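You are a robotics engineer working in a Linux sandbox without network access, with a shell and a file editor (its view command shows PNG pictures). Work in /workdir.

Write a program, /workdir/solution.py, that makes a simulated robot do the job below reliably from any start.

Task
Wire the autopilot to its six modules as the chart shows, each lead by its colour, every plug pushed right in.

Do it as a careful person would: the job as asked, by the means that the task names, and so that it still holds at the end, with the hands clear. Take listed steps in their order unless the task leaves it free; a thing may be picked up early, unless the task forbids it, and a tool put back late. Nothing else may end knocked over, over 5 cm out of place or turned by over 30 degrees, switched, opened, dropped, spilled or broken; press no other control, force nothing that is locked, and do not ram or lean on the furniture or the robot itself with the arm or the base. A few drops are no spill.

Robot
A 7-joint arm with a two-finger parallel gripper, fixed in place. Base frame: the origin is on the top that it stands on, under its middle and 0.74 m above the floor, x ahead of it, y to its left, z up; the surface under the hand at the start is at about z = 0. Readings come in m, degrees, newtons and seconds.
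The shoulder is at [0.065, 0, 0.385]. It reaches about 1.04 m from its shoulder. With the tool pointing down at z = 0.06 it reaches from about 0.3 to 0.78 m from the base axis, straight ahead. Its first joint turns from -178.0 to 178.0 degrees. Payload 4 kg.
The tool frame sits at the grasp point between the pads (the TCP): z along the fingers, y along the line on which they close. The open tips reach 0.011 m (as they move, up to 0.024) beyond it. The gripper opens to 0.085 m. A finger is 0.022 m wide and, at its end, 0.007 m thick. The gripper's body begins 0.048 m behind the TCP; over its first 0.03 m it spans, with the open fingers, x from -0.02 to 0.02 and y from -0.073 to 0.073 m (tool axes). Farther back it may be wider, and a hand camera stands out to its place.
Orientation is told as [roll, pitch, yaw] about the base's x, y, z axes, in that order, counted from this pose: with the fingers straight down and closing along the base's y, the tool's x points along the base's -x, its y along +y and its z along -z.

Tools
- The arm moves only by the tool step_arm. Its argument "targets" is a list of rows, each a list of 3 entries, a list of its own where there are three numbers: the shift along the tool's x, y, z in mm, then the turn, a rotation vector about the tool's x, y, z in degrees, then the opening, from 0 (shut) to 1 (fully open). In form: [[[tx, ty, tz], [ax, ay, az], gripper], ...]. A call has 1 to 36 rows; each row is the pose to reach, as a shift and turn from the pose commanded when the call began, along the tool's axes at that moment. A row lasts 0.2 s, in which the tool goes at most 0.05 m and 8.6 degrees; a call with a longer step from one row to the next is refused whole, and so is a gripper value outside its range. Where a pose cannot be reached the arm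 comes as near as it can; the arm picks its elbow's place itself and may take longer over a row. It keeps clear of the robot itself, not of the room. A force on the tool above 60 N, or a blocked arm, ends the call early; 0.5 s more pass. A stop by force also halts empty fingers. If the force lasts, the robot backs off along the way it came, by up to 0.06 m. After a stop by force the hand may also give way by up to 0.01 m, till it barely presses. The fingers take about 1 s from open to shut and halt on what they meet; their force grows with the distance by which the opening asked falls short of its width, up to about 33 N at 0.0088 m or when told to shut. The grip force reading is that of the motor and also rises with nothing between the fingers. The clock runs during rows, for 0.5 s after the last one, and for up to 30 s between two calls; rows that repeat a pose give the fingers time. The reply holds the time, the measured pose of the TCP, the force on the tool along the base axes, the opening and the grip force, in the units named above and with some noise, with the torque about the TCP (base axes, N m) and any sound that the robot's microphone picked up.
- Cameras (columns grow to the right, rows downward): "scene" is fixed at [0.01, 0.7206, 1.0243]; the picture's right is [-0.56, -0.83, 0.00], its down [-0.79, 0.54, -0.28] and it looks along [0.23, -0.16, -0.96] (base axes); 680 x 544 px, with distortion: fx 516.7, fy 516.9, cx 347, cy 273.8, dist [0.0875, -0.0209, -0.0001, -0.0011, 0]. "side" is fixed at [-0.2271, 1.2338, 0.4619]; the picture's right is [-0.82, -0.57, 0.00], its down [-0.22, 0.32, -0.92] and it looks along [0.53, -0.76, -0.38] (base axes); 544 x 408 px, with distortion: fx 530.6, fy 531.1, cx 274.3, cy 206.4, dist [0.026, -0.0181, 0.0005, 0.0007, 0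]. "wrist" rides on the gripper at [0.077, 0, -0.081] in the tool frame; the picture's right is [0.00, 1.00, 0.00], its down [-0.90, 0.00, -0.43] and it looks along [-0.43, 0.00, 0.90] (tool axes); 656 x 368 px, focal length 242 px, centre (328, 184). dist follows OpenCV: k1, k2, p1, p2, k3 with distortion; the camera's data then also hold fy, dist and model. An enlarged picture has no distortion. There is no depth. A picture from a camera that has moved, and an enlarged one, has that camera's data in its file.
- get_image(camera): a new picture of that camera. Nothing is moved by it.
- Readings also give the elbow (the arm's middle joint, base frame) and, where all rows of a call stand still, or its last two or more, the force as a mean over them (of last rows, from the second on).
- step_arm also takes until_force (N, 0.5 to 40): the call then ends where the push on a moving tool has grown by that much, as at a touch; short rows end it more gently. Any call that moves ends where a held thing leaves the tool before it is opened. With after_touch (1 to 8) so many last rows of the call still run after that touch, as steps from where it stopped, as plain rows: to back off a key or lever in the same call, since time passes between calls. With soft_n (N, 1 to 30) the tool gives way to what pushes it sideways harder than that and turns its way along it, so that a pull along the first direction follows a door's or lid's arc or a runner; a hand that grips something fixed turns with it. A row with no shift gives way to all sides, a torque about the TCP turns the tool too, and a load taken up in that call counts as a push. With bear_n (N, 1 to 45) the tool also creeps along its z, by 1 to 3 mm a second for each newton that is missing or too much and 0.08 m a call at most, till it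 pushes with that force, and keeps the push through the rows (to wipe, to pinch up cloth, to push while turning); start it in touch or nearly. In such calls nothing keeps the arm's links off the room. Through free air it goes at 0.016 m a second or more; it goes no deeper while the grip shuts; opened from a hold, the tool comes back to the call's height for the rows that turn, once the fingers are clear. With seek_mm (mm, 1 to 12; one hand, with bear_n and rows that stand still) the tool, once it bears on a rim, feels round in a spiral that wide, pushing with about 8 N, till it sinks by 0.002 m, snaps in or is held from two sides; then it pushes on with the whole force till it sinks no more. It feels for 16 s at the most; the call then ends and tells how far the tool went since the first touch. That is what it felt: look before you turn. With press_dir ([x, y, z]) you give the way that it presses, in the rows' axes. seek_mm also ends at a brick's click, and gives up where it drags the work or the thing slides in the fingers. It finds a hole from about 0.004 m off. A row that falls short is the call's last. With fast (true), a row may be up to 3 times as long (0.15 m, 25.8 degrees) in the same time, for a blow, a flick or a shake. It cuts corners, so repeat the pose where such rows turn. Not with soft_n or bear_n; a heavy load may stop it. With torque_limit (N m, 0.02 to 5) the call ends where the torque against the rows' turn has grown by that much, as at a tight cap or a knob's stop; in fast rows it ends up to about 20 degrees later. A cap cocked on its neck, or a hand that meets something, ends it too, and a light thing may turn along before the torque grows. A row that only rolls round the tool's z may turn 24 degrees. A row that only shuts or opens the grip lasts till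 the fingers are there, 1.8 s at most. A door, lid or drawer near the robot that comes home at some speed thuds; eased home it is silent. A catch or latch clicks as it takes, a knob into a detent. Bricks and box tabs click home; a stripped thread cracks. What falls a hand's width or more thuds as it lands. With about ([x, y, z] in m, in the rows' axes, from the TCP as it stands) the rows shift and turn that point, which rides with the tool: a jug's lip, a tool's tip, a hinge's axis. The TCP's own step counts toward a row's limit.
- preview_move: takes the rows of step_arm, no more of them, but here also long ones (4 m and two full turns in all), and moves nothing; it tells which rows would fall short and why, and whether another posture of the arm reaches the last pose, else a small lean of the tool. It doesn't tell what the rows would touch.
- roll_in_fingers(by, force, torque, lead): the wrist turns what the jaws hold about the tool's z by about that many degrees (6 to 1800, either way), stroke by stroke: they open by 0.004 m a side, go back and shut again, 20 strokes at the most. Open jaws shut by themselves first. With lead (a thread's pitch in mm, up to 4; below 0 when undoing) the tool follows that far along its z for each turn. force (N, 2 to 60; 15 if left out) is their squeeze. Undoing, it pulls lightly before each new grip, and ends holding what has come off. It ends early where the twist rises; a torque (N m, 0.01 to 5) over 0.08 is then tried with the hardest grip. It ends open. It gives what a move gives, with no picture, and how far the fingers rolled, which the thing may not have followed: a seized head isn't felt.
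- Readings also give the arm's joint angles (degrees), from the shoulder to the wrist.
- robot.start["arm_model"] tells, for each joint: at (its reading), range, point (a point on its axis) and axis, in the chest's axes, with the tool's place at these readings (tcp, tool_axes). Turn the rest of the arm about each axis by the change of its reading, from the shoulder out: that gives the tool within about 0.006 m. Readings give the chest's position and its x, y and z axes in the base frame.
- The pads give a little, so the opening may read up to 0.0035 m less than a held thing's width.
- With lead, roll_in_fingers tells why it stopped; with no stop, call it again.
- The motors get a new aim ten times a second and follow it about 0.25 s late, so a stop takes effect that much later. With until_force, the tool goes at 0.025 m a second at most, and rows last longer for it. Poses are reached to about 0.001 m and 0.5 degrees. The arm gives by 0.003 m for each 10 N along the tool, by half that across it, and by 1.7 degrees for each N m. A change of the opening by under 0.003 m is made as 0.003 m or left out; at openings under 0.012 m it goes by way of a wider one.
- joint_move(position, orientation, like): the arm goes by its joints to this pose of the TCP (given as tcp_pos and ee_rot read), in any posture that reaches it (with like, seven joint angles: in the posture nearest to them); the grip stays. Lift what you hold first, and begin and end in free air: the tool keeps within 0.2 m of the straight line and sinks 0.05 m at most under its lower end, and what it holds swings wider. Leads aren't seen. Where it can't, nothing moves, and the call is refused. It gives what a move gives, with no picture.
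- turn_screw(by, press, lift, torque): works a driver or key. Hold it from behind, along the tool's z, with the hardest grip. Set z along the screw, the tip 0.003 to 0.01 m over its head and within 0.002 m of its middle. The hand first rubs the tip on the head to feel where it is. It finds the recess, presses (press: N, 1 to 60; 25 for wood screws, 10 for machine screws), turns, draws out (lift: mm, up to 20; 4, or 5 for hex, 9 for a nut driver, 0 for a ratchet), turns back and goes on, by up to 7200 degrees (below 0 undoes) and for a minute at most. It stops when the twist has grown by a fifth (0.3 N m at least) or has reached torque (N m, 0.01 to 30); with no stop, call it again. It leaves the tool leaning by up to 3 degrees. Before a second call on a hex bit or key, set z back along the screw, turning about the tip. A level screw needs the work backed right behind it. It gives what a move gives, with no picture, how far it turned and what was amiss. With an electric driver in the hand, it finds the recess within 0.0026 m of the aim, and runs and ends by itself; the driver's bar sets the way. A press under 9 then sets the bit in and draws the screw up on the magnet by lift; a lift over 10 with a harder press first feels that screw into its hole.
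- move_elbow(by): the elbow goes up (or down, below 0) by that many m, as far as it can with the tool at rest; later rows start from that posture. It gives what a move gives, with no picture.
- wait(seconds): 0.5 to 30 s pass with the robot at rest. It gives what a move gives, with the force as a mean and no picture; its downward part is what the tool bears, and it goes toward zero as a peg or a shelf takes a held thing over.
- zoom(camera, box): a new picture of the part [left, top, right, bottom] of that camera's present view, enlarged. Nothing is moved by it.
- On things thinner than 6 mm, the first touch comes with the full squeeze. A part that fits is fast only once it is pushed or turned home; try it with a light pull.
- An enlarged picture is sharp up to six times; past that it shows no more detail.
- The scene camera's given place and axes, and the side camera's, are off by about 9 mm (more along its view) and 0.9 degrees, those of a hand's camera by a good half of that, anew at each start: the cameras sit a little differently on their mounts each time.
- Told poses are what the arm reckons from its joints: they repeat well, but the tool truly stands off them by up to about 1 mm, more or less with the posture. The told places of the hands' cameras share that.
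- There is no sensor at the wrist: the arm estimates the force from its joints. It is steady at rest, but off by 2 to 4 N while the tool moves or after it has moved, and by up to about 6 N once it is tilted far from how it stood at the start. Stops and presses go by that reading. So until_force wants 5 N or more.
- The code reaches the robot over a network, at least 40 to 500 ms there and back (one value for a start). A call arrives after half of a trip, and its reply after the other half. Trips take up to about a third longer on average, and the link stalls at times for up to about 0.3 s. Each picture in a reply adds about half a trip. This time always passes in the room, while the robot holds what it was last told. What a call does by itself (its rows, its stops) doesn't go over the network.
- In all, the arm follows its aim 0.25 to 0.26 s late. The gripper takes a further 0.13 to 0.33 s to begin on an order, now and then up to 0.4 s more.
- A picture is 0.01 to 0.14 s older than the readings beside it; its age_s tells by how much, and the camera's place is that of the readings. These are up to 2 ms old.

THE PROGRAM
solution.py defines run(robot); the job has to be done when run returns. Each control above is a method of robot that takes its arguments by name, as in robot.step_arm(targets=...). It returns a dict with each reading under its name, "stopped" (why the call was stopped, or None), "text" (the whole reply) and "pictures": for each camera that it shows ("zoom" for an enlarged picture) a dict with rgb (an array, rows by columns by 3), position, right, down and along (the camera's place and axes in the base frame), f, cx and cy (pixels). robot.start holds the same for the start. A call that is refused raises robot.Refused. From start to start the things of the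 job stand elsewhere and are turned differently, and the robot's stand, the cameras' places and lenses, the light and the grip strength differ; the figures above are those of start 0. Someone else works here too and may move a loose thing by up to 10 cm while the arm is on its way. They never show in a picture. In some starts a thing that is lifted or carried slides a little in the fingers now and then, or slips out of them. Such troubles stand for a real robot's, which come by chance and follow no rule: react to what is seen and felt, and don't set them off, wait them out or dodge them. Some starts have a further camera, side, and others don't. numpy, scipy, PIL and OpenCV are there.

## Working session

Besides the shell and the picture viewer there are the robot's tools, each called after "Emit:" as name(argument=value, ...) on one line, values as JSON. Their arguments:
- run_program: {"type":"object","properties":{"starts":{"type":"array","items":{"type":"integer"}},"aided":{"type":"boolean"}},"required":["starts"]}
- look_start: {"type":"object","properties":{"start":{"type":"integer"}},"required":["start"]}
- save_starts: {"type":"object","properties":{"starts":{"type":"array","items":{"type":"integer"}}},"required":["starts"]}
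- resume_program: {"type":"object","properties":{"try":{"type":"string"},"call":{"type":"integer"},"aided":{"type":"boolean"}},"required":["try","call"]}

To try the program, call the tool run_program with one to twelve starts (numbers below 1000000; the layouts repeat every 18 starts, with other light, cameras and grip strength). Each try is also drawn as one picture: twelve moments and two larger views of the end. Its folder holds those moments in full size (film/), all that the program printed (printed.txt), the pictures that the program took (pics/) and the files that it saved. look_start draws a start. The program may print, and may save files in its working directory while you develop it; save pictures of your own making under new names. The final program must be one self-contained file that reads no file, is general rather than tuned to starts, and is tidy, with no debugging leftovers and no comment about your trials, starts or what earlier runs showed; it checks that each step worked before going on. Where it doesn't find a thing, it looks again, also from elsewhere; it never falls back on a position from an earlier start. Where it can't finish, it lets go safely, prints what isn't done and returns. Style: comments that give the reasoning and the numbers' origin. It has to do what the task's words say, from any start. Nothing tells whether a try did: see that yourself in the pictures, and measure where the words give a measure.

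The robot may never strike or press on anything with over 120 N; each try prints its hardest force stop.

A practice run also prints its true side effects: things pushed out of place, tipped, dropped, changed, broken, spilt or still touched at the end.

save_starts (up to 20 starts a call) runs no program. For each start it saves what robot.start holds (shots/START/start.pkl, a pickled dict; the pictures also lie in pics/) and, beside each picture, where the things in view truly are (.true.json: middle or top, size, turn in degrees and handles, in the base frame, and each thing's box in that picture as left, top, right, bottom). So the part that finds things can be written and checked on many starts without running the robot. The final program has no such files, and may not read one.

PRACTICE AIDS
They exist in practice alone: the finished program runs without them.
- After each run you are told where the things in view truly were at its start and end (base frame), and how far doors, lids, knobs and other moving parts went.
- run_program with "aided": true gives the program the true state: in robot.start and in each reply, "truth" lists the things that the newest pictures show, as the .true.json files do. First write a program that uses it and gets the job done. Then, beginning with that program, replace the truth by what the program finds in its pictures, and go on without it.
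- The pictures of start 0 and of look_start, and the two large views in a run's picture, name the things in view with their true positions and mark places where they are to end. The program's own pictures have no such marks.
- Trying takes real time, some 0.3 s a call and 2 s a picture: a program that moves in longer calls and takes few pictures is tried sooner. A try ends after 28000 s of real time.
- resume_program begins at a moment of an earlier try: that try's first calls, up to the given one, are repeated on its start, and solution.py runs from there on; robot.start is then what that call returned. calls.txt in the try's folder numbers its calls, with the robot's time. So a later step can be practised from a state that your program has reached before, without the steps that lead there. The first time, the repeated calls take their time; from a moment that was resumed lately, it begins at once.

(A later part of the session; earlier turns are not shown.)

Emit:
run_program(starts=[18,19,20,21,22,23,24,25,26,27,28,29])

```text
start 18: the program ran to its end; ended at 2521 s after 1247 calls; force stops 1, the hardest at 60 N; side effects: none; picture: runs/019_start18/film.png
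truly, at the start (base frame, m): red signal lead middle [0.271, 0.829, 0.011]; red plug middle [0.391, 0.833, 0.014], turned 92.0 degrees; red plug middle [0.152, 0.825, 0.014], turned 92.0 degrees; yellow signal lead middle [0.291, 0.294, 0.011]; yellow plug middle [0.41, 0.299, 0.014], turned 92.0 degrees; yellow plug middle [0.171, 0.29, 0.014], turned 92.0 degrees; blue signal lead middle [0.275, 0.723, 0.011]; blue plug middle [0.395, 0.728, 0.014], turned 92.0 degrees; blue plug middle [0.156, 0.72, 0.014], turned 92.0 degrees; green signal lead middle [0.294, 0.189, 0.011]; green plug middle [0.414, 0.194, 0.014], turned 92.0 degrees; green plug middle [0.175, 0.185, 0.014], turned 92.0 degrees; white signal lead middle [0.292, 0.242, 0.011]; white plug middle [0.412, 0.247, 0.014], turned 92.0 degrees; white plug middle [0.173, 0.238, 0.014], turned 92.0 degrees; purple signal lead middle [0.273, 0.776, 0.011]
truly, at the end (base frame, m): red signal lead middle [0.28, 0.6, 0.025]; red plug middle [0.362, 0.586, 0.031], turned 91.0 degrees; red plug middle [0.269, 0.619, 0.031], turned -3.0 degrees; yellow signal lead middle [0.252, 0.518, 0.024]; yellow plug middle [0.362, 0.556, 0.031], turned 96.0 degrees; yellow plug middle [0.15, 0.46, 0.016], turned 125.0 degrees; blue signal lead middle [0.284, 0.559, 0.026]; blue plug middle [0.235, 0.619, 0.036], turned 43.0 degrees; blue plug middle [0.364, 0.527, 0.031], turned -85.0 degrees; green signal lead middle [0.26, 0.535, 0.024]; green plug middle [0.365, 0.499, 0.031], turned 89.0 degrees; green plug middle [0.214, 0.619, 0.031], turned -5.0 degrees; white signal lead middle [0.308, 0.52, 0.025]; white plug middle [0.366, 0.47, 0.031], turned 90.0 degrees; white plug middle [0.325, 0.621, 0.031], turned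 3.0 degrees; purple signal lead middle [0.318, 0.462, 0.028]
RECEIVER: the fingers did not close on the plug's sides
RECEIVER: no loose yellow plug is to be seen
RECEIVER: no loose yellow plug is to be seen
RECEIVER: no loose yellow plug is to be seen
RECEIVER: the fingers did not close on the cable
RECEIVER: no loose yellow plug is to be seen
GPS: there is no room for the fingers beside the plug
GPS: the plug lies awkwardly, so it is laid elsewhere first
TELEM: the plug lies awkwardly, so it is laid elsewhere first
MODEM: no loose red plug is to be seen
MODEM: no loose red plug is to be seen
MODEM: no loose red plug is to be seen
MODEM: no loose red plug is to be seen
MODEM: no loose red plug is to be seen
MODEM: no loose red plug is to be seen
RECEIVER: no loose yellow plug is to be seen
RECEIVER: no loose yellow plug is to be seen
RECEIVER: no loose yellow plug is to be seen
RECEIVER: no loose yellow plug is to be seen
RECEIVER: no loose yellow plug is to be seen
RECEIVER: no loose yellow plug is to be seen
MODEM: no loose red plug is to be seen
CAMERA: no loose blue plug is to be seen
CAMERA: no loose blue plug is to be seen
CAMERA: no loose blue plug is to be seen
CAMERA: no loose blue plug is to be seen
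CAMERA: no loose blue plug is to be seen
CAMERA: no loose blue plug is to be seen
RECEIVER: the fingers did not close on the plug's sides
RECEIVER: no loose yellow plug is to be seen
RECEIVER: the plug lies awkwardly, so it is laid elsewhere first
RECEIVER: the fingers did not close on the plug's sides
RECEIVER: the plug lies awkwardly, so it is laid elsewhere first
RECEIVER: the fingers did not close on the plug's sides
Not plugged in: RECEIVER, CAMERA

start 19: the program ran to its end; ended at 2699 s after 1226 calls; force stops 2, the hardest at 69 N; side effects: none; picture: runs/019_start19/film.png
truly, at the start (base frame, m): red signal lead middle [0.747, 0.33, 0.011]; red plug middle [0.832, 0.245, 0.014], turned 45.0 degrees; red plug middle [0.663, 0.414, 0.014], turned 45.0 degrees; yellow signal lead middle [0.369, -0.048, 0.011]; yellow plug middle [0.454, -0.133, 0.014], turned 45.0 degrees; yellow plug middle [0.285, 0.036, 0.014], turned 45.0 degrees; blue signal lead middle [0.673, 0.255, 0.011]; blue plug middle [0.758, 0.171, 0.014], turned 45.0 degrees; blue plug middle [0.589, 0.34, 0.014], turned 45.0 degrees; green signal lead middle [0.295, -0.123, 0.011]; green plug middle [0.38, -0.207, 0.014], turned 45.0 degrees; green plug middle [0.211, -0.038, 0.014], turned 45.0 degrees; white signal lead middle [0.332, -0.086, 0.011]; white plug middle [0.417, -0.17, 0.014], turned 45.0 degrees; white plug middle [0.248, -0.001, 0.014], turned 45.0 degrees; purple signal lead middle [0.71, 0.292, 0.011]
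truly, at the end (base frame, m): red signal lead middle [0.587, 0.165, 0.024]; red plug middle [0.594, 0.189, 0.031], turned 134.0 degrees; red plug middle [0.63, 0.098, 0.031], turned -134.0 degrees; yellow signal lead middle [0.577, 0.102, 0.024]; yellow plug middle [0.609, 0.077, 0.031], turned 46.0 degrees; yellow plug middle [0.495, 0.146, 0.032], turned 0.0 degrees; blue signal lead middle [0.496, 0.106, 0.025]; blue plug middle [0.398, 0.07, 0.031], turned -47.0 degrees; blue plug middle [0.589, 0.057, 0.031], turned -134.0 degrees; green signal lead middle [0.522, 0.128, 0.024]; green plug middle [0.569, 0.036, 0.031], turned 46.0 degrees; green plug middle [0.555, 0.227, 0.031], turned -42.0 degrees; white signal lead middle [0.569, 0.066, 0.029]; white plug middle [0.548, 0.016, 0.031], turned 43.0 degrees; white plug middle [0.633, 0.15, 0.031], turned -45.0 degrees; purple signal lead middle [0.479, 0.094, 0.025]
RECEIVER: the fingers did not close on the plug's sides
RECEIVER: no loose yellow plug is to be seen
RECEIVER: no loose yellow plug is to be seen
RECEIVER: no loose yellow plug is to be seen
RECEIVER: no loose yellow plug is to be seen
RECEIVER: no loose yellow plug is to be seen
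GPS: the arm was stopped: stopped in row 7: the force on the tool passed its limit at 69 N (the readings are from after the stop); the commanded pose is now the measured one
GPS: the arm was stopped: stopped in row 6: the force on the tool passed its limit at 60 N (the readings are from after the stop); the commanded pose is now the measured one
GPS: no loose white plug is to be seen
MODEM: there is no room for the fingers beside the plug
MODEM: the plug lies awkwardly, so it is laid elsewhere first
MODEM: the fingers did not close on the plug's sides
MODEM: there is no room for the fingers beside the plug
ESC: there is no room for the fingers beside the plug
ESC: the plug lies awkwardly, so it is laid elsewhere first
ESC: the fingers did not close on the plug's sides
ESC: there is no room for the fingers beside the plug
ESC: the fingers did not close on the plug's sides
ESC: there is no room for the fingers beside the plug
RECEIVER: no loose yellow plug is to be seen
RECEIVER: no loose yellow plug is to be seen
RECEIVER: no loose yellow plug is to be seen
RECEIVER: no loose yellow plug is to be seen
RECEIVER: no loose yellow plug is to be seen
RECEIVER: no loose yellow plug is to be seen
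ESC: the fingers did not close on the plug's sides
ESC: there is no room for the fingers beside the plug
ESC: the fingers did not close on the plug's sides
ESC: there is no room for the fingers beside the plug
ESC: the fingers did not close on the plug's sides
ESC: there is no room for the fingers beside the plug
RECEIVER: the fingers did not close on the plug's sides
RECEIVER: no loose yellow plug is to be seen
RECEIVER: no loose yellow plug is to be seen
RECEIVER: no loose yellow plug is to be seen
RECEIVER: no loose yellow plug is to be seen
RECEIVER: no loose yellow plug is to be seen
ESC: the fingers did not close on the plug's sides
ESC: there is no room for the fingers beside the plug
ESC: the fingers did not close on the plug's sides
ESC: there is no room for the fingers beside the plug
ESC: the fingers did not close on the plug's sides
ESC: there is no room for the fingers beside the plug
Not plugged in: RECEIVER, ESC

start 20: the program ran to its end; ended at 2105 s after 1076 calls; force stops 0; side effects: none; picture: runs/019_start20/film.png
truly, at the start (base frame, m): red signal lead middle [0.293, 0.757, 0.011]; red plug middle [0.412, 0.759, 0.014], turned 91.0 degrees; red plug middle [0.173, 0.756, 0.014], turned 91.0 degrees; yellow signal lead middle [0.299, 0.222, 0.011]; yellow plug middle [0.418, 0.224, 0.014], turned 91.0 degrees; yellow plug middle [0.179, 0.221, 0.014], turned 91.0 degrees; blue signal lead middle [0.294, 0.652, 0.011]; blue plug middle [0.414, 0.654, 0.014], turned 91.0 degrees; blue plug middle [0.175, 0.651, 0.014], turned 91.0 degrees; green signal lead middle [0.3, 0.117, 0.011]; green plug middle [0.42, 0.119, 0.014], turned 91.0 degrees; green plug middle [0.181, 0.116, 0.014], turned 91.0 degrees; white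 signal lead middle [0.299, 0.17, 0.011]; white plug middle [0.419, 0.172, 0.014], turned 91.0 degrees; white plug middle [0.18, 0.169, 0.014], turned 91.0 degrees; purple signal lead middle [0.294, 0.704, 0.011]
truly, at the end (base frame, m): red signal lead middle [0.293, 0.491, 0.027]; red plug middle [0.285, 0.549, 0.031], turned 178.0 degrees; red plug middle [0.377, 0.511, 0.031], turned -89.0 degrees; yellow signal lead middle [0.337, 0.475, 0.022]; yellow plug middle [0.377, 0.482, 0.031], turned 92.0 degrees; yellow plug middle [0.249, 0.444, 0.026], turned 20.0 degrees; blue signal lead middle [0.276, 0.418, 0.026]; blue plug middle [0.233, 0.326, 0.031], turned 2.0 degrees; blue plug middle [0.377, 0.453, 0.031], turned -85.0 degrees; green signal lead middle [0.279, 0.453, 0.024]; green plug middle [0.378, 0.424, 0.031], turned 92.0 degrees; green plug middle [0.231, 0.548, 0.031], turned 2.0 degrees; white signal lead middle [0.325, 0.449, 0.025]; white plug middle [0.378, 0.396, 0.031], turned 89.0 degrees; white plug middle [0.341, 0.55, 0.031], turned 1.0 degrees; purple signal lead middle [0.182, 0.394, 0.021]
RECEIVER: the fingers did not close on the plug's sides
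RECEIVER: no loose yellow plug is to be seen
RECEIVER: no loose yellow plug is to be seen
RECEIVER: no loose yellow plug is to be seen
RECEIVER: no loose yellow plug is to be seen
RECEIVER: no loose yellow plug is to be seen
ESC: there is no room for the fingers beside the plug
ESC: the fingers did not close on the cable
ESC: there is no room for the fingers beside the plug
ESC: the fingers did not close on the cable
ESC: there is no room for the fingers beside the plug
ESC: the plug lies awkwardly, so it is laid elsewhere first
RECEIVER: no loose yellow plug is to be seen
RECEIVER: no loose yellow plug is to be seen
RECEIVER: the fingers did not close on the plug's sides
RECEIVER: the fingers did not close on the cable
RECEIVER: no loose yellow plug is to be seen
RECEIVER: no loose yellow plug is to be seen
ESC: the fingers did not close on the plug's sides
ESC: there is no room for the fingers beside the plug
ESC: the fingers did not close on the plug's sides
ESC: there is no room for the fingers beside the plug
ESC: the fingers did not close on the plug's sides
ESC: there is no room for the fingers beside the plug
RECEIVER: no loose yellow plug is to be seen
RECEIVER: no loose yellow plug is to be seen
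RECEIVER: no loose yellow plug is to be seen
RECEIVER: no loose yellow plug is to be seen
RECEIVER: no loose yellow plug is to be seen
RECEIVER: no loose yellow plug is to be seen
ESC: the fingers did not close on the plug's sides
ESC: there is no room for the fingers beside the plug
ESC: the fingers did not close on the plug's sides
ESC: there is no room for the fingers beside the plug
ESC: the fingers did not close on the plug's sides
ESC: the plug lies awkwardly, so it is laid elsewhere first
Not plugged in: MOTOR, RECEIVER, ESC

start 21: the program ran to its end; ended at 22 s after 17 calls; force stops 0; side effects: none; picture: runs/019_start21/film.png
truly, at the start (base frame, m): red signal lead middle [0.289, 0.762, 0.011]; red plug middle [0.408, 0.764, 0.014], turned 91.0 degrees; red plug middle [0.169, 0.761, 0.014], turned 91.0 degrees; yellow signal lead middle [0.297, 0.228, 0.011]; yellow plug middle [0.416, 0.229, 0.014], turned 91.0 degrees; yellow plug middle [0.177, 0.226, 0.014], turned 91.0 degrees; blue signal lead middle [0.29, 0.657, 0.011]; blue plug middle [0.41, 0.659, 0.014], turned 91.0 degrees; blue plug middle [0.171, 0.656, 0.014], turned 91.0 degrees; green signal lead middle [0.298, 0.122, 0.011]; green plug middle [0.418, 0.124, 0.014], turned 91.0 degrees; green plug middle [0.179, 0.121, 0.014], turned 91.0 degrees; white signal lead middle [0.297, 0.175, 0.011]; white plug middle [0.417, 0.177, 0.014], turned 91.0 degrees; white plug middle [0.178, 0.174, 0.014], turned 91.0 degrees; purple signal lead middle [0.29, 0.71, 0.011]
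truly, at the end (base frame, m): red signal lead middle [0.289, 0.762, 0.011]; red plug middle [0.408, 0.764, 0.014], turned 91.0 degrees; red plug middle [0.169, 0.761, 0.014], turned 91.0 degrees; yellow signal lead middle [0.297, 0.228, 0.011]; yellow plug middle [0.416, 0.229, 0.014], turned 91.0 degrees; yellow plug middle [0.177, 0.226, 0.014], turned 91.0 degrees; blue signal lead middle [0.29, 0.657, 0.011]; blue plug middle [0.41, 0.659, 0.014], turned 91.0 degrees; blue plug middle [0.171, 0.656, 0.014], turned 91.0 degrees; green signal lead middle [0.298, 0.122, 0.011]; green plug middle [0.418, 0.124, 0.014], turned 91.0 degrees; green plug middle [0.179, 0.121, 0.014], turned 91.0 degrees; white signal lead middle [0.297, 0.175, 0.011]; white plug middle [0.417, 0.177, 0.014], turned 91.0 degrees; white plug middle [0.178, 0.174, 0.014], turned 91.0 degrees; purple signal lead middle [0.29, 0.71, 0.011]
Giving up: the plate was not felt
Not plugged in: TELEM, RC IN, CAM, I2C, GPS port, MOTOR, GPS, MODEM, RANGE, RECEIVER, ESC, CAMERA

start 22: the program ran to its end; ended at 48 s after 31 calls; force stops 1, the hardest at 60 N; side effects: none; picture: runs/019_start22/film.png
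truly, at the start (base frame, m): red signal lead middle [0.3, 0.72, 0.011]; red plug middle [0.419, 0.72, 0.014], turned 90.0 degrees; red plug middle [0.18, 0.72, 0.014], turned 90.0 degrees; yellow signal lead middle [0.3, 0.185, 0.011]; yellow plug middle [0.419, 0.185, 0.014], turned 90.0 degrees; yellow plug middle [0.18, 0.185, 0.014], turned 90.0 degrees; blue signal lead middle [0.3, 0.615, 0.011]; blue plug middle [0.419, 0.615, 0.014], turned 90.0 degrees; blue plug middle [0.18, 0.615, 0.014], turned 90.0 degrees; green signal lead middle [0.3, 0.08, 0.011]; green plug middle [0.419, 0.08, 0.014], turned 90.0 degrees; green plug middle [0.18, 0.08, 0.014], turned 90.0 degrees; white signal lead middle [0.3, 0.133, 0.011]; white plug middle [0.419, 0.133, 0.014], turned 90.0 degrees; white plug middle [0.18, 0.133, 0.014], turned 90.0 degrees; purple signal lead middle [0.3, 0.667, 0.011]
truly, at the end (base frame, m): red signal lead middle [0.3, 0.72, 0.011]; red plug middle [0.419, 0.72, 0.014], turned 90.0 degrees; red plug middle [0.18, 0.72, 0.014], turned 90.0 degrees; yellow signal lead middle [0.3, 0.185, 0.011]; yellow plug middle [0.419, 0.185, 0.014], turned 90.0 degrees; yellow plug middle [0.18, 0.185, 0.014], turned 90.0 degrees; blue signal lead middle [0.3, 0.615, 0.011]; blue plug middle [0.419, 0.615, 0.014], turned 90.0 degrees; blue plug middle [0.18, 0.615, 0.014], turned 90.0 degrees; green signal lead middle [0.3, 0.08, 0.011]; green plug middle [0.419, 0.08, 0.014], turned 90.0 degrees; green plug middle [0.18, 0.08, 0.014], turned 90.0 degrees; white signal lead middle [0.3, 0.133, 0.011]; white plug middle [0.419, 0.133, 0.014], turned 90.0 degrees; white plug middle [0.18, 0.133, 0.014], turned 90.0 degrees; purple signal lead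 middle [0.3, 0.667, 0.011]
Giving up: the arm was stopped: stopped in row 16: the force on the tool passed its limit at 60 N (the readings are from after the stop); the commanded pose is now the measured one
Not plugged in: TELEM, RC IN, CAM, I2C, GPS port, MOTOR, GPS, MODEM, RANGE, RECEIVER, ESC, CAMERA

start 23: the program ran to its end; ended at 1008 s after 431 calls; force stops 0; side effects: none; picture: runs/019_start23/film.png
truly, at the start (base frame, m): red signal lead middle [0.3, 0.77, 0.011]; red plug middle [0.419, 0.77, 0.014], turned 90.0 degrees; red plug middle [0.18, 0.77, 0.014], turned 90.0 degrees; yellow signal lead middle [0.3, 0.235, 0.011]; yellow plug middle [0.419, 0.235, 0.014], turned 90.0 degrees; yellow plug middle [0.18, 0.235, 0.014], turned 90.0 degrees; blue signal lead middle [0.3, 0.665, 0.011]; blue plug middle [0.419, 0.665, 0.014], turned 90.0 degrees; blue plug middle [0.18, 0.665, 0.014], turned 90.0 degrees; green signal lead middle [0.3, 0.13, 0.011]; green plug middle [0.419, 0.13, 0.014], turned 90.0 degrees; green plug middle [0.18, 0.13, 0.014], turned 90.0 degrees; white signal lead middle [0.3, 0.183, 0.011]; white plug middle [0.419, 0.183, 0.014], turned 90.0 degrees; white plug middle [0.18, 0.183, 0.014], turned 90.0 degrees; purple signal lead middle [0.3, 0.717, 0.011]
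truly, at the end (base frame, m): red signal lead middle [0.3, 0.543, 0.025]; red plug middle [0.291, 0.562, 0.031], turned -178.0 degrees; red plug middle [0.381, 0.524, 0.031], turned -91.0 degrees; yellow signal lead middle [0.32, 0.436, 0.025]; yellow plug middle [0.379, 0.494, 0.031], turned 97.0 degrees; yellow plug middle [0.345, 0.34, 0.031], turned -179.0 degrees; blue signal lead middle [0.279, 0.432, 0.027]; blue plug middle [0.236, 0.34, 0.031], turned 0.0 degrees; blue plug middle [0.381, 0.465, 0.031], turned -88.0 degrees; green signal lead middle [0.281, 0.468, 0.025]; green plug middle [0.381, 0.437, 0.031], turned 91.0 degrees; green plug middle [0.235, 0.562, 0.031], turned -3.0 degrees; white signal lead middle [0.325, 0.462, 0.026]; white plug middle [0.381, 0.408, 0.031], turned 89.0 degrees; white plug middle [0.346, 0.562, 0.031], turned 3.0 degrees; purple signal lead middle [0.296, 0.398, 0.026]
RECEIVER: the fingers did not close on the plug's sides
RECEIVER: the plug lies awkwardly, so it is laid elsewhere first
TELEM: the arm was stopped: stopped in row 5: the held thing left the tool; the commanded pose is now the measured one
All twelve plugs are home.

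start 24: the program ran to its end; ended at 12 s after 6 calls; force stops 1, the hardest at 72 N; side effects: rig chart is still touched; picture: runs/019_start24/film.png
truly, at the start (base frame, m): red signal lead middle [0.749, 0.338, 0.011]; red plug middle [0.831, 0.251, 0.014], turned 43.0 degrees; red plug middle [0.667, 0.425, 0.014], turned 43.0 degrees; yellow signal lead middle [0.358, -0.027, 0.011]; yellow plug middle [0.44, -0.115, 0.014], turned 43.0 degrees; yellow plug middle [0.277, 0.06, 0.014], turned 43.0 degrees; blue signal lead middle [0.672, 0.266, 0.011]; blue plug middle [0.754, 0.179, 0.014], turned 43.0 degrees; blue plug middle [0.591, 0.354, 0.014], turned 43.0 degrees; green signal lead middle [0.281, -0.099, 0.011]; green plug middle [0.363, -0.186, 0.014], turned 43.0 degrees; green plug middle [0.2, -0.012, 0.014], turned 43.0 degrees; white signal lead middle [0.32, -0.063, 0.011]; white plug middle [0.402, -0.15, 0.014], turned 43.0 degrees; white plug middle [0.239, 0.024, 0.014], turned 43.0 degrees; purple signal lead middle [0.71, 0.302, 0.011]
truly, at the end (base frame, m): red signal lead middle [0.749, 0.338, 0.011]; red plug middle [0.831, 0.251, 0.014], turned 43.0 degrees; red plug middle [0.667, 0.425, 0.014], turned 43.0 degrees; yellow signal lead middle [0.358, -0.027, 0.011]; yellow plug middle [0.44, -0.115, 0.014], turned 43.0 degrees; yellow plug middle [0.277, 0.06, 0.014], turned 43.0 degrees; blue signal lead middle [0.672, 0.266, 0.011]; blue plug middle [0.754, 0.179, 0.014], turned 43.0 degrees; blue plug middle [0.591, 0.354, 0.014], turned 43.0 degrees; green signal lead middle [0.281, -0.099, 0.011]; green plug middle [0.363, -0.186, 0.014], turned 43.0 degrees; green plug middle [0.2, -0.012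, 0.014], turned 43.0 degrees; white signal lead middle [0.32, -0.063, 0.011]; white plug middle [0.402, -0.15, 0.014], turned 43.0 degrees; white plug middle [0.239, 0.024, 0.014], turned 43.0 degrees; purple signal lead middle [0.71, 0.302, 0.011]
Giving up: the arm was stopped: stopped in row 5: the force on the tool passed its limit at 72 N (the readings are from after the stop); the commanded pose is now the measured one
Not plugged in: TELEM, RC IN, CAM, I2C, GPS port, MOTOR, GPS, MODEM, RANGE, RECEIVER, ESC, CAMERA

start 25: the program ran to its end; ended at 27 s after 17 calls; force stops 0; side effects: none; picture: runs/019_start25/film.png
truly, at the start (base frame, m): red signal lead middle [0.291, 0.774, 0.011]; red plug middle [0.41, 0.774, 0.014], turned 90.0 degrees; red plug middle [0.171, 0.775, 0.014], turned 90.0 degrees; yellow signal lead middle [0.289, 0.239, 0.011]; yellow plug middle [0.408, 0.239, 0.014], turned 90.0 degrees; yellow plug middle [0.169, 0.24, 0.014], turned 90.0 degrees; blue signal lead middle [0.29, 0.668, 0.011]; blue plug middle [0.41, 0.669, 0.014], turned 90.0 degrees; blue plug middle [0.171, 0.67, 0.014], turned 90.0 degrees; green signal lead middle [0.288, 0.134, 0.011]; green plug middle [0.408, 0.134, 0.014], turned 90.0 degrees; green plug middle [0.169, 0.135, 0.014], turned 90.0 degrees; white signal lead middle [0.288, 0.187, 0.011]; white plug middle [0.408, 0.187, 0.014], turned 90.0 degrees; white plug middle [0.169, 0.188, 0.014], turned 90.0 degrees; purple signal lead middle [0.291, 0.721, 0.011]
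truly, at the end (base frame, m): red signal lead middle [0.291, 0.774, 0.011]; red plug middle [0.41, 0.774, 0.014], turned 90.0 degrees; red plug middle [0.171, 0.775, 0.014], turned 90.0 degrees; yellow signal lead middle [0.289, 0.239, 0.011]; yellow plug middle [0.408, 0.239, 0.014], turned 90.0 degrees; yellow plug middle [0.169, 0.24, 0.014], turned 90.0 degrees; blue signal lead middle [0.29, 0.668, 0.011]; blue plug middle [0.41, 0.669, 0.014], turned 90.0 degrees; blue plug middle [0.171, 0.67, 0.014], turned 90.0 degrees; green signal lead middle [0.288, 0.134, 0.011]; green plug middle [0.408, 0.134, 0.014], turned 90.0 degrees; green plug middle [0.169, 0.135, 0.014], turned 90.0 degrees; white signal lead middle [0.288, 0.187, 0.011]; white plug middle [0.408, 0.187, 0.014], turned 90.0 degrees; white plug middle [0.169, 0.188, 0.014], turned 90.0 degrees; purple signal lead middle [0.291, 0.721, 0.011]
Giving up: the plate was not felt
Not plugged in: TELEM, RC IN, CAM, I2C, GPS port, MOTOR, GPS, MODEM, RANGE, RECEIVER, ESC, CAMERA

start 26: the program ran to its end; ended at 1077 s after 466 calls; force stops 0; side effects: none; picture: runs/019_start26/film.png
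truly, at the start (base frame, m): red signal lead middle [0.305, 0.041, 0.011]; red plug middle [0.389, 0.126, 0.014], turned 135.0 degrees; red plug middle [0.22, -0.043, 0.014], turned 135.0 degrees; yellow signal lead middle [0.683, -0.337, 0.011]; yellow plug middle [0.767, -0.253, 0.014], turned 135.0 degrees; yellow plug middle [0.598, -0.422, 0.014], turned 135.0 degrees; blue signal lead middle [0.379, -0.033, 0.011]; blue plug middle [0.464, 0.052, 0.014], turned 135.0 degrees; blue plug middle [0.294, -0.117, 0.014], turned 135.0 degrees; green signal lead middle [0.757, -0.412, 0.011]; green plug middle [0.842, -0.327, 0.014], turned 135.0 degrees; green plug middle [0.672, -0.496, 0.014], turned 135.0 degrees; white signal lead middle [0.72, -0.374, 0.011]; white plug middle [0.804, -0.29, 0.014], turned 135.0 degrees; white plug middle [0.635, -0.458, 0.014], turned 135.0 degrees; purple signal lead middle [0.342, 0.004, 0.011]
truly, at the end (base frame, m): red signal lead middle [0.467, -0.12, 0.026]; red plug middle [0.537, -0.075, 0.031], turned 134.0 degrees; red plug middle [0.448, -0.113, 0.031], turned 45.0 degrees; yellow signal lead middle [0.559, -0.184, 0.026]; yellow plug middle [0.558, -0.096, 0.031], turned 136.0 degrees; yellow plug middle [0.642, -0.231, 0.031], turned -132.0 degrees; blue signal lead middle [0.529, -0.212, 0.026]; blue plug middle [0.579, -0.117, 0.031], turned 134.0 degrees; blue plug middle [0.564, -0.308, 0.031], turned -134.0 degrees; green signal lead middle [0.507, -0.187, 0.025]; green plug middle [0.407, -0.151, 0.031], turned -136.0 degrees; green plug middle [0.599, -0.137, 0.031], turned -45.0 degrees; white signal lead middle [0.551, -0.148, 0.029]; white plug middle [0.485, -0.073, 0.031], turned -135.0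 degrees; white plug middle [0.619, -0.158, 0.031], turned -46.0 degrees; purple signal lead middle [0.571, -0.224, 0.03]
RANGE: the arm fell short of its goal
RC IN: the plug does not click into RC IN
ESC: the fingers did not close on the plug's sides
ESC: the plug lies awkwardly, so it is laid elsewhere first
All twelve plugs are home.

start 27: the program ran to its end; ended at 1424 s after 615 calls; force stops 0; side effects: none; picture: runs/019_start27/film.png
truly, at the start (base frame, m): red signal lead middle [0.279, 0.705, 0.011]; red plug middle [0.398, 0.708, 0.014], turned 91.0 degrees; red plug middle [0.159, 0.702, 0.014], turned 91.0 degrees; yellow signal lead middle [0.292, 0.17, 0.011]; yellow plug middle [0.411, 0.173, 0.014], turned 91.0 degrees; yellow plug middle [0.172, 0.168, 0.014], turned 91.0 degrees; blue signal lead middle [0.281, 0.6, 0.011]; blue plug middle [0.401, 0.603, 0.014], turned 91.0 degrees; blue plug middle [0.162, 0.597, 0.014], turned 91.0 degrees; green signal lead middle [0.294, 0.065, 0.011]; green plug middle [0.414, 0.068, 0.014], turned 91.0 degrees; green plug middle [0.175, 0.063, 0.014], turned 91.0 degrees; white signal lead middle [0.293, 0.118, 0.011]; white plug middle [0.413, 0.121, 0.014], turned 91.0 degrees; white plug middle [0.174, 0.116, 0.014], turned 91.0 degrees; purple signal lead middle [0.28, 0.652, 0.011]
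truly, at the end (base frame, m): red signal lead middle [0.287, 0.476, 0.025]; red plug middle [0.276, 0.496, 0.031], turned -176.0 degrees; red plug middle [0.368, 0.46, 0.031], turned -90.0 degrees; yellow signal lead middle [0.309, 0.367, 0.03]; yellow plug middle [0.367, 0.43, 0.031], turned 98.0 degrees; yellow plug middle [0.337, 0.275, 0.031], turned -178.0 degrees; blue signal lead middle [0.266, 0.365, 0.024]; blue plug middle [0.369, 0.402, 0.031], turned 91.0 degrees; blue plug middle [0.227, 0.272, 0.031], turned -178.0 degrees; green signal lead middle [0.266, 0.402, 0.026]; green plug middle [0.368, 0.374, 0.031], turned 85.0 degrees; green plug middle [0.221, 0.495, 0.031], turned 0.0 degrees; white signal lead middle [0.314, 0.395, 0.025]; white plug middle [0.37, 0.344, 0.031], turned 91.0 degrees; white plug middle [0.331, 0.498, 0.031], turned 2.0 degrees; purple signal lead middle [0.311, 0.341, 0.027]
RECEIVER: the fingers did not close on the plug's sides
RECEIVER: no loose yellow plug is to be seen
RECEIVER: no loose yellow plug is to be seen
RECEIVER: no loose yellow plug is to be seen
RECEIVER: the plug lies awkwardly, so it is laid elsewhere first
RECEIVER: there is no room for the fingers beside the plug
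GPS port: the plug does not click into GPS port
MOTOR: the plug does not click into MOTOR
MOTOR: there is no room for the fingers beside the plug
MOTOR: the plug lies awkwardly, so it is laid elsewhere first
All twelve plugs are home.

start 28: the program ran to its end; ended at 1095 s after 495 calls; force stops 0; side effects: none; picture: runs/019_start28/film.png
truly, at the start (base frame, m): red signal lead middle [0.282, 0.771, 0.011]; red plug middle [0.402, 0.773, 0.014], turned 91.0 degrees; red plug middle [0.163, 0.769, 0.014], turned 91.0 degrees; yellow signal lead middle [0.292, 0.237, 0.011]; yellow plug middle [0.411, 0.239, 0.014], turned 91.0 degrees; yellow plug middle [0.172, 0.234, 0.014], turned 91.0 degrees; blue signal lead middle [0.284, 0.666, 0.011]; blue plug middle [0.404, 0.669, 0.014], turned 91.0 degrees; blue plug middle [0.165, 0.664, 0.014], turned 91.0 degrees; green signal lead middle [0.294, 0.131, 0.011]; green plug middle [0.413, 0.134, 0.014], turned 91.0 degrees; green plug middle [0.174, 0.129, 0.014], turned 91.0 degrees; white signal lead middle [0.293, 0.184, 0.011]; white plug middle [0.412, 0.187, 0.014], turned 91.0 degrees; white plug middle [0.173, 0.182, 0.014], turned 91.0 degrees; purple signal lead middle [0.283, 0.718, 0.011]
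truly, at the end (base frame, m): red signal lead middle [0.287, 0.543, 0.025]; red plug middle [0.277, 0.563, 0.031], turned -178.0 degrees; red plug middle [0.368, 0.526, 0.031], turned -89.0 degrees; yellow signal lead middle [0.27, 0.446, 0.024]; yellow plug middle [0.369, 0.497, 0.031], turned 93.0 degrees; yellow plug middle [0.177, 0.383, 0.017], turned -161.0 degrees; blue signal lead middle [0.267, 0.433, 0.024]; blue plug middle [0.226, 0.339, 0.031], turned 1.0 degrees; blue plug middle [0.369, 0.467, 0.031], turned -86.0 degrees; green signal lead middle [0.269, 0.467, 0.024]; green plug middle [0.37, 0.439, 0.031], turned 92.0 degrees; green plug middle [0.222, 0.562, 0.031], turned 0.0 degrees; white signal lead middle [0.312, 0.463, 0.025]; white plug middle [0.37, 0.41, 0.031], turned 90.0 degrees; white plug middle [0.332, 0.564, 0.031], turned 1.0 degrees; purple signal lead middle [0.311, 0.373, 0.025]
RECEIVER: the fingers did not close on the plug's sides
RECEIVER: no loose yellow plug is to be seen
RECEIVER: the plug lies awkwardly, so it is laid elsewhere first
RECEIVER: the fingers did not close on the plug's sides
RECEIVER: the plug lies awkwardly, so it is laid elsewhere first
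RECEIVER: the fingers did not close on the plug's sides
GPS: the fingers did not close on the plug's sides
ESC: the arm fell short of its goal
Giving up: the arm fell short of its goal
Not plugged in: RECEIVER, ESC

start 29: the program ran to its end; ended at 25 s after 17 calls; force stops 0; side effects: none; picture: runs/019_start29/film.png
truly, at the start (base frame, m): red signal lead middle [0.281, 0.679, 0.011]; red plug middle [0.4, 0.683, 0.014], turned 92.0 degrees; red plug middle [0.161, 0.676, 0.014], turned 92.0 degrees; yellow signal lead middle [0.297, 0.144, 0.011]; yellow plug middle [0.416, 0.148, 0.014], turned 92.0 degrees; yellow plug middle [0.177, 0.141, 0.014], turned 92.0 degrees; blue signal lead middle [0.284, 0.574, 0.011]; blue plug middle [0.403, 0.578, 0.014], turned 92.0 degrees; blue plug middle [0.164, 0.571, 0.014], turned 92.0 degrees; green signal lead middle [0.3, 0.039, 0.011]; green plug middle [0.419, 0.043, 0.014], turned 92.0 degrees; green plug middle [0.18, 0.036, 0.014], turned 92.0 degrees; white signal lead middle [0.298, 0.092, 0.011]; white plug middle [0.418, 0.096, 0.014], turned 92.0 degrees; white plug middle [0.179, 0.089, 0.014], turned 92.0 degrees; purple signal lead middle [0.282, 0.626, 0.011]
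truly, at the end (base frame, m): red signal lead middle [0.281, 0.679, 0.011]; red plug middle [0.4, 0.683, 0.014], turned 92.0 degrees; red plug middle [0.161, 0.676, 0.014], turned 92.0 degrees; yellow signal lead middle [0.297, 0.144, 0.011]; yellow plug middle [0.416, 0.148, 0.014], turned 92.0 degrees; yellow plug middle [0.177, 0.141, 0.014], turned 92.0 degrees; blue signal lead middle [0.284, 0.574, 0.011]; blue plug middle [0.403, 0.578, 0.014], turned 92.0 degrees; blue plug middle [0.164, 0.571, 0.014], turned 92.0 degrees; green signal lead middle [0.3, 0.039, 0.011]; green plug middle [0.419, 0.043, 0.014], turned 92.0 degrees; green plug middle [0.18, 0.036, 0.014], turned 92.0 degrees; white signal lead middle [0.298, 0.092, 0.011]; white plug middle [0.418, 0.096, 0.014], turned 92.0 degrees; white plug middle [0.179, 0.089, 0.014], turned 92.0 degrees; purple signal lead middle [0.282, 0.626, 0.011]
Giving up: the plate was not felt
Not plugged in: TELEM, RC IN, CAM, I2C, GPS port, MOTOR, GPS, MODEM, RANGE, RECEIVER, ESC, CAMERA
```

```bash
cd /workdir; for s in 18 19 20 21 22 23 24 25 26 27 28 29; do echo "== $s"; head -9 runs/019_start$s/log.txt | cut -c1-210; done
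```

```text
== 18
   3.5 coarse [281. 512.  30.   0.   0.   0.] 0.64
   5.4 [TELEM, RC IN, CAM, I2C, GPS port] [281.9 511.9  30.1   0.    0.    1.6] [ 0.  -0.   0.  -0.  -0.1 -0. ]
   7.2 [RC IN, CAM, I2C, GPS port, MOTOR] [282.2 511.6  30.4   0.    0.    2.1] [ 0.2 -0.2 -0.   0.  -0.1 -0.5]
   9.3 [TELEM, RC IN, CAM, I2C, GPS port, MOTOR] [280.9 512.   30.1   0.    0.    2. ] [ 0.7 -0.8 -0.3  0.3 -0.1 -0.5]
  11.3 [CAM, I2C] [281.2 512.2  30.1   0.    0.    2.1] [ 1.  -0.6 -0.1  0.3 -0.1 -0.5]
  14.8 [RECEIVER, ESC, CAMERA] [281.8 509.4  30.1   0.    0.    2.1] [-1.8  0.   0.2  0.3 -0.1 -0.5]
  22.2 seam [-0.2 -0. ] [ 0.4  0.5  0.  -0.  -0.1 -0. ] [-1.8  0.   0.2  0.3 -0.1 -0.5]
  22.2 rig [281.8 509.3  30.7   0.    0.    2. ] [-2.   0.3 -0.4  0.3 -0.1 -0.5] 30.70
  26.3 chart [188.  -14.  -27.8   0.    0.   -2. ] [red, yellow, blue, green, white, purple, white, red, green, yellow, purple, blue]
== 19
   4.9 coarse [523. 111.  30.   0.   0. -48.] 0.63
   7.3 [TELEM] [526.  110.8  30.1   0.    0.  -48. ] [-0.1 -0.1  0.   0.  -0.   0. ]
   9.4 [RC IN, CAM, I2C] [525.4 103.9  28.6   0.    0.  -45.1] [ 0.1  0.  -0.4 -0.  -0.3  0. ]
  11.9 [TELEM, RC IN, CAM, I2C, GPS port, MOTOR] [526.  102.6  29.1   0.    0.  -45.1] [-0.5 -0.1  0.1 -0.6 -0.2  0. ]
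  14.3 [CAM, I2C] [525.5 101.3  29.1   0.    0.  -45.1] [-1.5  0.6  0.3 -0.5 -0.2  0. ]
  18.0 [RECEIVER, ESC, CAMERA] [521.6 103.9  29.    0.    0.  -45. ] [-2.8 -3.4 -1.4 -0.5 -0.2 -0. ]
  26.1 seam [0. 0.] [ 0.   0.3 -0.1  0.2 -0.  -0.1] [-2.8 -3.4 -1.4 -0.5 -0.2 -0. ]
  26.1 rig [521.6 103.9  30.6   0.    0.  -45. ] [-2.9 -2.7 -2.8 -0.5 -0.2 -0. ] 30.60
  30.7 chart [174.   22.  -27.8   0.    0.    1. ] [red, yellow, blue, green, white, purple, white, red, green, yellow, purple, blue]
== 20
   1.8 coarse [302. 429.  30.   0.   0.  -2.] 0.65
   4.6 [TELEM, RC IN, CAM, I2C, GPS port] [297.7 433.3  34.7   0.    0.    0.6] [-0.1 -0.3  1.   0.   0.6  0.3]
   7.0 [RC IN, CAM, I2C, GPS port, MOTOR, RECEIVER] [296.4 433.6  35.5   0.    0.    0.6] [ 0.  -1.5 -0.2 -0.1  0.6  0.2]
   9.6 [TELEM, RC IN, CAM, I2C, GPS port, MOTOR] [295.7 433.8  34.9   0.    0.    0.7] [ 0.3 -0.7 -0.1  0.5  0.7  0.2]
  11.5 [CAM, I2C] [296.  434.3  34.8   0.    0.    0.7] [ 0.7 -0.6  0.2  0.5  0.7  0.2]
  14.9 [RECEIVER, ESC, CAMERA] [296.4 436.9  34.8   0.    0.    0.6] [ 3.3 -0.3  0.3  0.5  0.7  0.2]
  24.9 seam [ 0.1 -0. ] [-0.2 -0.1 -0.3  0.   0.1  0. ] [ 3.3 -0.3  0.3  0.5  0.7  0.2]
  24.9 rig [296.4 436.9  30.7   0.    0.    0.6] [ 3.3 -2.1  4.1  0.5  0.7  0.2] 30.70
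  28.9 chart [174.   10.  -27.8   0.    0.    0. ] [red, yellow, blue, green, white, purple, white, red, green, yellow, purple, blue]
== 21
   3.0 coarse [288. 446.  30.   0.   0.  -2.] 0.54
   5.1 [TELEM, RC IN, CAM, I2C, GPS] [287.3 440.6  39.8   0.    0.    0.4] [ 0.2 -0.8  1.7 -0.1 -0.2 -0.1]
   6.8 [RC IN, CAM, I2C, GPS port, MOTOR, RECEIVER] [287.7 439.9  41.9   0.    0.    0.8] [ 0.3 -1.2  0.  -0.5 -0.3 -0.5]
   8.7 [TELEM, RC IN, CAM, I2C, GPS port, MOTOR] [287.8 440.1  42.    0.    0.    0.9] [ 0.4 -0.4 -0.1 -0.3 -0.2 -0.5]
  10.4 [CAM, I2C] [288.3 440.3  42.1   0.    0.    0.9] [ 0.7  0.1  0.1 -0.3 -0.2 -0.5]
  13.6 [RECEIVER, ESC, CAMERA] [292.8 442.5  42.4   0.    0.    0.8] [ 2.9  4.2  1.7 -0.3 -0.2 -0.4]
== 22
   3.5 coarse [292. 393.  30.   0.   0.  -2.] 0.63
   5.9 [TELEM, RC IN, CAM, I2C, GPS port] [290.5 394.5  34.    0.    0.   -0.1] [-0.  -0.4  0.9  0.   0.1  0.1]
   8.1 [RC IN, CAM, I2C, GPS port, MOTOR, RECEIVER] [291.6 394.4  35.2   0.    0.    0.1] [ 0.1 -0.4  0.1 -0.4  0.1 -0.1]
  10.5 [TELEM, RC IN, CAM, I2C, GPS port, MOTOR] [291.6 394.6  35.5   0.    0.    0.1] [ 0.3 -0.4 -0.1 -0.4  0.1 -0.1]
  12.7 [CAM, I2C, GPS port] [291.3 395.3  35.5   0.    0.    0. ] [ 0.9 -0.7 -0.3 -0.5  0.1 -0.1]
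  16.3 [] [291.3 395.3  35.5   0.    0.    0. ] [ 0.9 -0.7 -0.3 -0.5  0.1 -0.1]
  21.0 coarse [287. 396.  30.   0.   0.  -1.] 0.65
  24.0 [TELEM, RC IN, CAM] [290.3 394.3  34.    0.    0.   -0.1] [ 0.  -0.5  0.8  0.   0.1  0. ]
  26.9 [RC IN, CAM, I2C, GPS port, MOTOR, RECEIVER] [291.  394.1  35.1   0.    0.    0.1] [ 0.  -0.6  0.  -0.3  0.1 -0.1]
== 23
   3.8 coarse [301. 447.  30.   0.   0.  -2.] 0.63
   5.8 [TELEM, RC IN, CAM, I2C, GPS port] [300.6 449.6  25.5   0.    0.   -0.4] [-0.1  0.5 -0.9 -0.   0.4  0.2]
   7.7 [RC IN, CAM, I2C, GPS port, MOTOR] [299.4 450.4  24.6   0.    0.    0. ] [ 0.3 -1.2 -1.   0.1  0.6 -0.2]
   9.5 [TELEM, RC IN, CAM, I2C, GPS port, MOTOR] [297.5 451.   23.7   0.    0.    0. ] [ 0.8 -1.5 -1.1  0.7  0.6 -0.2]
  11.4 [CAM, I2C] [297.8 450.7  23.6   0.    0.    0. ] [ 0.6 -1.3 -0.8  0.7  0.6 -0.2]
  14.8 [RECEIVER, ESC, CAMERA] [300.  449.9  23.6   0.    0.    0.1] [-0.1  0.7  0.2  0.7  0.6 -0.2]
  20.6 seam [-0.7 -0. ] [ 0.5  0.1 -0.4 -0.1  0.1  0.1] [-0.1  0.7  0.2  0.7  0.6 -0.2]
  20.6 rig [299.9 449.6  30.9   0.    0.   -0.1] [-0.8  3.9 -6.4  0.7  0.6 -0.1] 30.90
  24.6 chart [172.    0.  -27.8   0.    0.    0. ] [red, yellow, blue, green, white, purple, white, red, green, yellow, purple, blue]
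== 24
   5.9 coarse [ 694. -154.   30.    0.    0.  -67.] 0.54
== 25
   4.2 coarse [286. 453.  30.   0.   0.  -2.] 0.67
   6.6 [TELEM, RC IN, CAM, I2C, GPS port, GPS] [286.1 452.5  38.    0.    0.   -0.5] [ 0.  -0.7  1.5 -0.2  0.2  0.1]
   8.6 [RC IN, CAM, I2C, GPS port, MOTOR, RECEIVER] [287.6 452.6  39.6   0.    0.   -0.4] [ 0.2 -0.1  0.5 -0.7  0.3  0. ]
  11.4 [TELEM, RC IN, CAM, I2C, GPS port, MOTOR] [286.8 453.   39.2   0.    0.   -0.4] [ 0.5  0.6  0.3 -0.1  0.3  0. ]
  13.5 [CAM, I2C] [287.2 452.4  39.1   0.    0.   -0.3] [ 0.1  1.   0.7 -0.1  0.3 -0. ]
  16.9 [RECEIVER, ESC, CAMERA] [289.7 453.9  39.2   0.    0.   -0.3] [ 1.7  3.2  1.6 -0.1  0.3 -0. ]
== 26
  10.9 coarse [ 531. -186.   30.    0.    0.   43.] 0.57
  13.1 [TELEM, RC IN, CAM, I2C] [ 531.1 -182.6   28.     0.     0.    44.8] [-0.1  0.2 -0.5 -0.   0.   0. ]
  14.7 [RC IN, CAM, I2C, GPS port, MOTOR, RECEIVER] [ 532.4 -181.9   28.2    0.     0.    45. ] [ 0.   0.1  0.1 -0.4 -0.  -0.1]
  16.6 [TELEM, RC IN, CAM, I2C, GPS port, MOTOR] [ 531.3 -182.5   27.8    0.     0.    44.9] [ 0.6 -0.3 -0.2 -0.2 -0.1 -0.1]
  18.4 [CAM, I2C] [ 531.6 -182.6   27.8    0.     0.    45. ] [ 0.3 -0.2 -0.  -0.1 -0.1 -0.1]
  21.6 [GPS, MODEM, RANGE] [ 530.7 -185.5   27.6    0.     0.    45. ] [-1.1 -2.6 -1.  -0.1 -0.1 -0.1]
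  28.2 seam [0.2 0. ] [-0.2 -0.7 -0.1 -0.  -0.  -0. ] [-1.1 -2.6 -1.  -0.1 -0.1 -0.1]
  28.2 rig [ 530.7 -185.5   30.6    0.     0.    45. ] [-1.  -1.3 -3.7 -0.1 -0.1 -0.1] 30.60
  32.0 chart [182.   -0.  -27.8   0.    0.   -1. ] [red, yellow, blue, green, white, purple, white, red, green, yellow, purple, blue]
== 27
   4.2 coarse [283. 387.  30.   0.   0.  -1.] 0.73
   6.1 [TELEM, RC IN, CAM, I2C] [284.4 387.2  33.7   0.    0.    1.1] [-0.  -0.4  0.8  0.   0.1  0.1]
   7.8 [RC IN, CAM, I2C, GPS port, MOTOR, RECEIVER] [284.9 387.3  34.7   0.    0.    1.2] [ 0.  -0.4  0.1 -0.2  0.1  0. ]
   9.8 [TELEM, RC IN, CAM, I2C, GPS port, MOTOR] [284.5 387.5  34.5   0.    0.    1.2] [ 0.1  0.2 -0.   0.1  0.2  0. ]
  11.7 [CAM, I2C] [284.9 387.2  34.5   0.    0.    1.3] [-0.   0.6  0.1  0.1  0.2 -0. ]
  15.1 [RECEIVER, ESC, CAMERA] [286.7 385.3  34.6   0.    0.    1.3] [-1.9  2.3  0.9  0.2  0.1 -0.1]
  23.5 seam [-0.3 -0. ] [-0.   0.1  0.1 -0.  -0.1 -0. ] [-1.9  2.3  0.9  0.2  0.1 -0.1]
  23.5 rig [286.7 385.2  30.6   0.    0.    1.2] [-2.1  0.6  4.5  0.2  0.2 -0. ] 30.60
  27.6 chart [188.   -4.  -27.8   0.    0.    0. ] [red, yellow, blue, green, white, purple, white, red, green, yellow, purple, blue]
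== 28
   3.5 coarse [292. 446.  30.   0.   0.  -2.] 0.64
   5.9 [RC IN, CAM, I2C, GPS port] [289.1 447.9  31.9   0.    0.    0.8] [-0.  -0.1  0.5  0.   0.1  0.1]
   7.6 [RC IN, CAM, I2C, GPS port, MOTOR, RECEIVER] [288.2 448.1  32.6   0.    0.    1. ] [ 0.2 -1.2 -0.5 -0.1  0.1 -0.1]
  10.2 [TELEM, RC IN, CAM, I2C, GPS port, MOTOR] [287.3 448.8  32.4   0.    0.    1. ] [ 1.  -1.1 -0.8  0.2  0.  -0.1]
  12.8 [CAM, I2C] [287.7 449.4  32.4   0.    0.    1. ] [ 1.7 -0.8 -0.6  0.2  0.  -0.1]
  16.0 [RECEIVER, ESC, CAMERA] [288.1 451.4  32.4   0.    0.    1. ] [ 3.7 -0.5 -0.4  0.2  0.  -0.1]
  24.5 seam [-0.2 -0. ] [ 0.4  0.1  0.3 -0.1 -0.1  0. ] [ 3.7 -0.5 -0.4  0.2  0.  -0.1]
  24.5 rig [288.1 451.3  30.4   0.    0.    0.9] [ 3.4 -1.3  1.4  0.2  0.  -0. ] 30.40
  28.4 chart [186.   12.  -27.8   0.    0.   -2. ] [red, yellow, blue, green, white, purple, white, red, green, yellow, purple, blue]
== 29
   3.4 coarse [290. 369.  30.   0.   0.   0.] 0.59
   6.4 [TELEM, RC IN, CAM, I2C] [289.2 361.4  37.2   0.    0.    1.7] [ 0.2 -0.6  1.4  0.  -0.2 -0.1]
   9.0 [RC IN, CAM, I2C, GPS port, MOTOR, RECEIVER] [288.9 359.8  39.2   0.    0.    1.7] [-0.1 -0.6  0.3 -0.2 -0.7 -0. ]
  10.9 [TELEM, RC IN, CAM, I2C, GPS port, MOTOR] [287.7 360.   39.3   0.    0.    1.6] [ 0.3 -0.9 -0.2  0.1 -0.9 -0. ]
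  12.8 [CAM, I2C] [288.1 359.1  39.4   0.    0.    1.7] [-0.3 -0.4 -0.2  0.1 -0.9 -0.1]
  16.1 [RECEIVER, ESC, CAMERA] [290.3 358.9  39.3   0.    0.    1.7] [-0.7  1.5  0.8  0.1 -0.8 -0.1]
```

```bash
cd /workdir && for s in 21 22 24; do echo "== $s"; tail -7 runs/019_start$s/moves.txt | cut -c1-330; done
```

```text
== 21
   8.7  1.9s  5 rows miss [-0.1  0.1  0.2] at [317.6 440.4 250.2] h 0.5 t 0.1 F [ 0.3  0.2 -0.5] w 45.2 q [ 60  36   1  87  -1  58 122]  
  10.4  1.7s  5 rows miss [ 0.1 -0.6 -0.7] at [302.9 439.7  89.3] h 1.0 t 0.2 F [-0.3  1.7  0.6] w 45.2 q [ 62  50   2  95  -2  35 122]  
  13.6  3.2s 12 rows miss [-0.2 -0.2 -0.1] at [279.6 345.  114.9] h -89.1 t 0.3 F [-0.6  0.6 -0.4] w 45.2 q [ 73  42  23 115 -32  30  64]  
  15.5  1.9s  5 rows miss [ 0.1 -0.3 -0.2] at [292.9 442.2  60.7] h -89.1 t 0.1 F [-1.5  0.5  0.9] w 20.4 q [ 76  55  23  96 -32  36  55]  
  19.7  4.2s 18 rows miss [0.2 0.  0.2] at [293.  442.5  43.1] h -89.1 t 0.1 F [-0.4  0.9  0.7] w 20.4 q [ 75  56  21  96 -33  34  56]  
  20.8  1.1s  1 rows miss [0.  0.  0.2] at [292.9 442.5  43.2] h -89.0 t 0.1 F [-0.5  0.9  0.8] w 24.5 q [ 75  56  21  96 -33  34  56]  
  22.2  1.4s  4 rows miss [-0.1  0.4  0.7] at [292.9 443.   88.9] h -89.0 t 0.1 F [0.2 0.8 1.4] w 24.5 q [ 77  52  24  96 -31  39  54]  
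== 22
  29.1  2.2s  5 rows miss [-0.5  0.4  0. ] at [320.5 394.6 250. ] h 0.1 t 0.1 F [-0.3 -1.2  0.1] w 45.3 q [ 57  31   1  95  -1  54 124]  
  31.4  2.3s  5 rows miss [-0.1  0.4 -0.3] at [306.1 394.5  89.7] h 0.1 t 0.0 F [-1.4 -0.2  1.7] w 45.5 q [ 58  47   1 103  -1  30 123]  
  35.1  3.7s 12 rows miss [-0.2 -0.2  0.3] at [281.  299.5 115.3] h -89.7 t 0.1 F [-0.7  0.4  0.7] w 45.5 q [ 69  39  21 122 -33  25  69]  
  40.1  5.0s 19 rows miss [ 0.3  0.  -0.2] at [545.6   0.  379.8] h 0.1 t 0.0 F [-0.9 -0.2  1.4] w 22.3 q [ -8  26 -13  78   6  76 175]  
  44.6  4.5s 19 rows miss [ -58.6 -124.1    0.8] at [641.7 270.9 380.6] h -82.9 t 7.7 F [-0.4  0.2  1.8] w 22.3 q [26 43  3 48 -3 81 74]  stopped in row 16: the force on the tool passed its limit at 60 N (the readings are from after the stop); the commanded pose is now the measured one stops so far: 1, the hardest at 60 N stoppe
  46.1  1.5s  1 rows miss [-1.  -1.3  0.4] at [640.7 269.6 381. ] h -82.5 t 6.8 F [-2.   0.5  1.3] w 26.5 q [26 43  3 47 -2 83 74]   stops so far: 1, the hardest at 60 N
  47.6  1.5s  4 rows miss [ 0.8 -1.6 -0.3] at [636.9 265.4 425.4] h -82.6 t 6.1 F [-0.7  0.5  1.2] w 26.5 q [25 44  2 38 -3 92 74]   stops so far: 1, the hardest at 60 N
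== 24
   5.9  5.9s 16 rows miss [-0.6  0.1 -0.1] at [734.4 -64.9 284.6] h -48.0 t 0.1 F [ 3.4 -1.4 -0.7] w 22.0 q [ -5  60   4  31  -3  90 139]  
   8.6  2.7s  6 rows miss [-24.9  90.1 108.8] at [ 773.3 -117.4  213.8] h -58.2 t 4.4 F [0.  0.  6.2] w 43.5 q [-10  67   3  27  -5  82 133]  stopped in row 5: the force on the tool passed its limit at 72 N (the readings are from after the stop); the commanded pose is now the measured one stops so far: 1, the hardest at 72 N sto
  10.6  2.0s  1 rows miss [-2.   0.1  0.4] at [ 771.3 -117.3  214.2] h -58.1 t 4.3 F [-1.2 -0.1  3. ] w 48.7 q [-10  67   3  28  -5  81 133]   stops so far: 1, the hardest at 72 N
  12.2  1.6s  4 rows miss [ 0.2  0.7 -1.3] at [ 768.2 -117.6  257.8] h -58.0 t 4.4 F [1.3 1.2 0.4] w 47.3 q [-10  65   3  24  -4  87 133]   stops so far: 1, the hardest at 72 N
```

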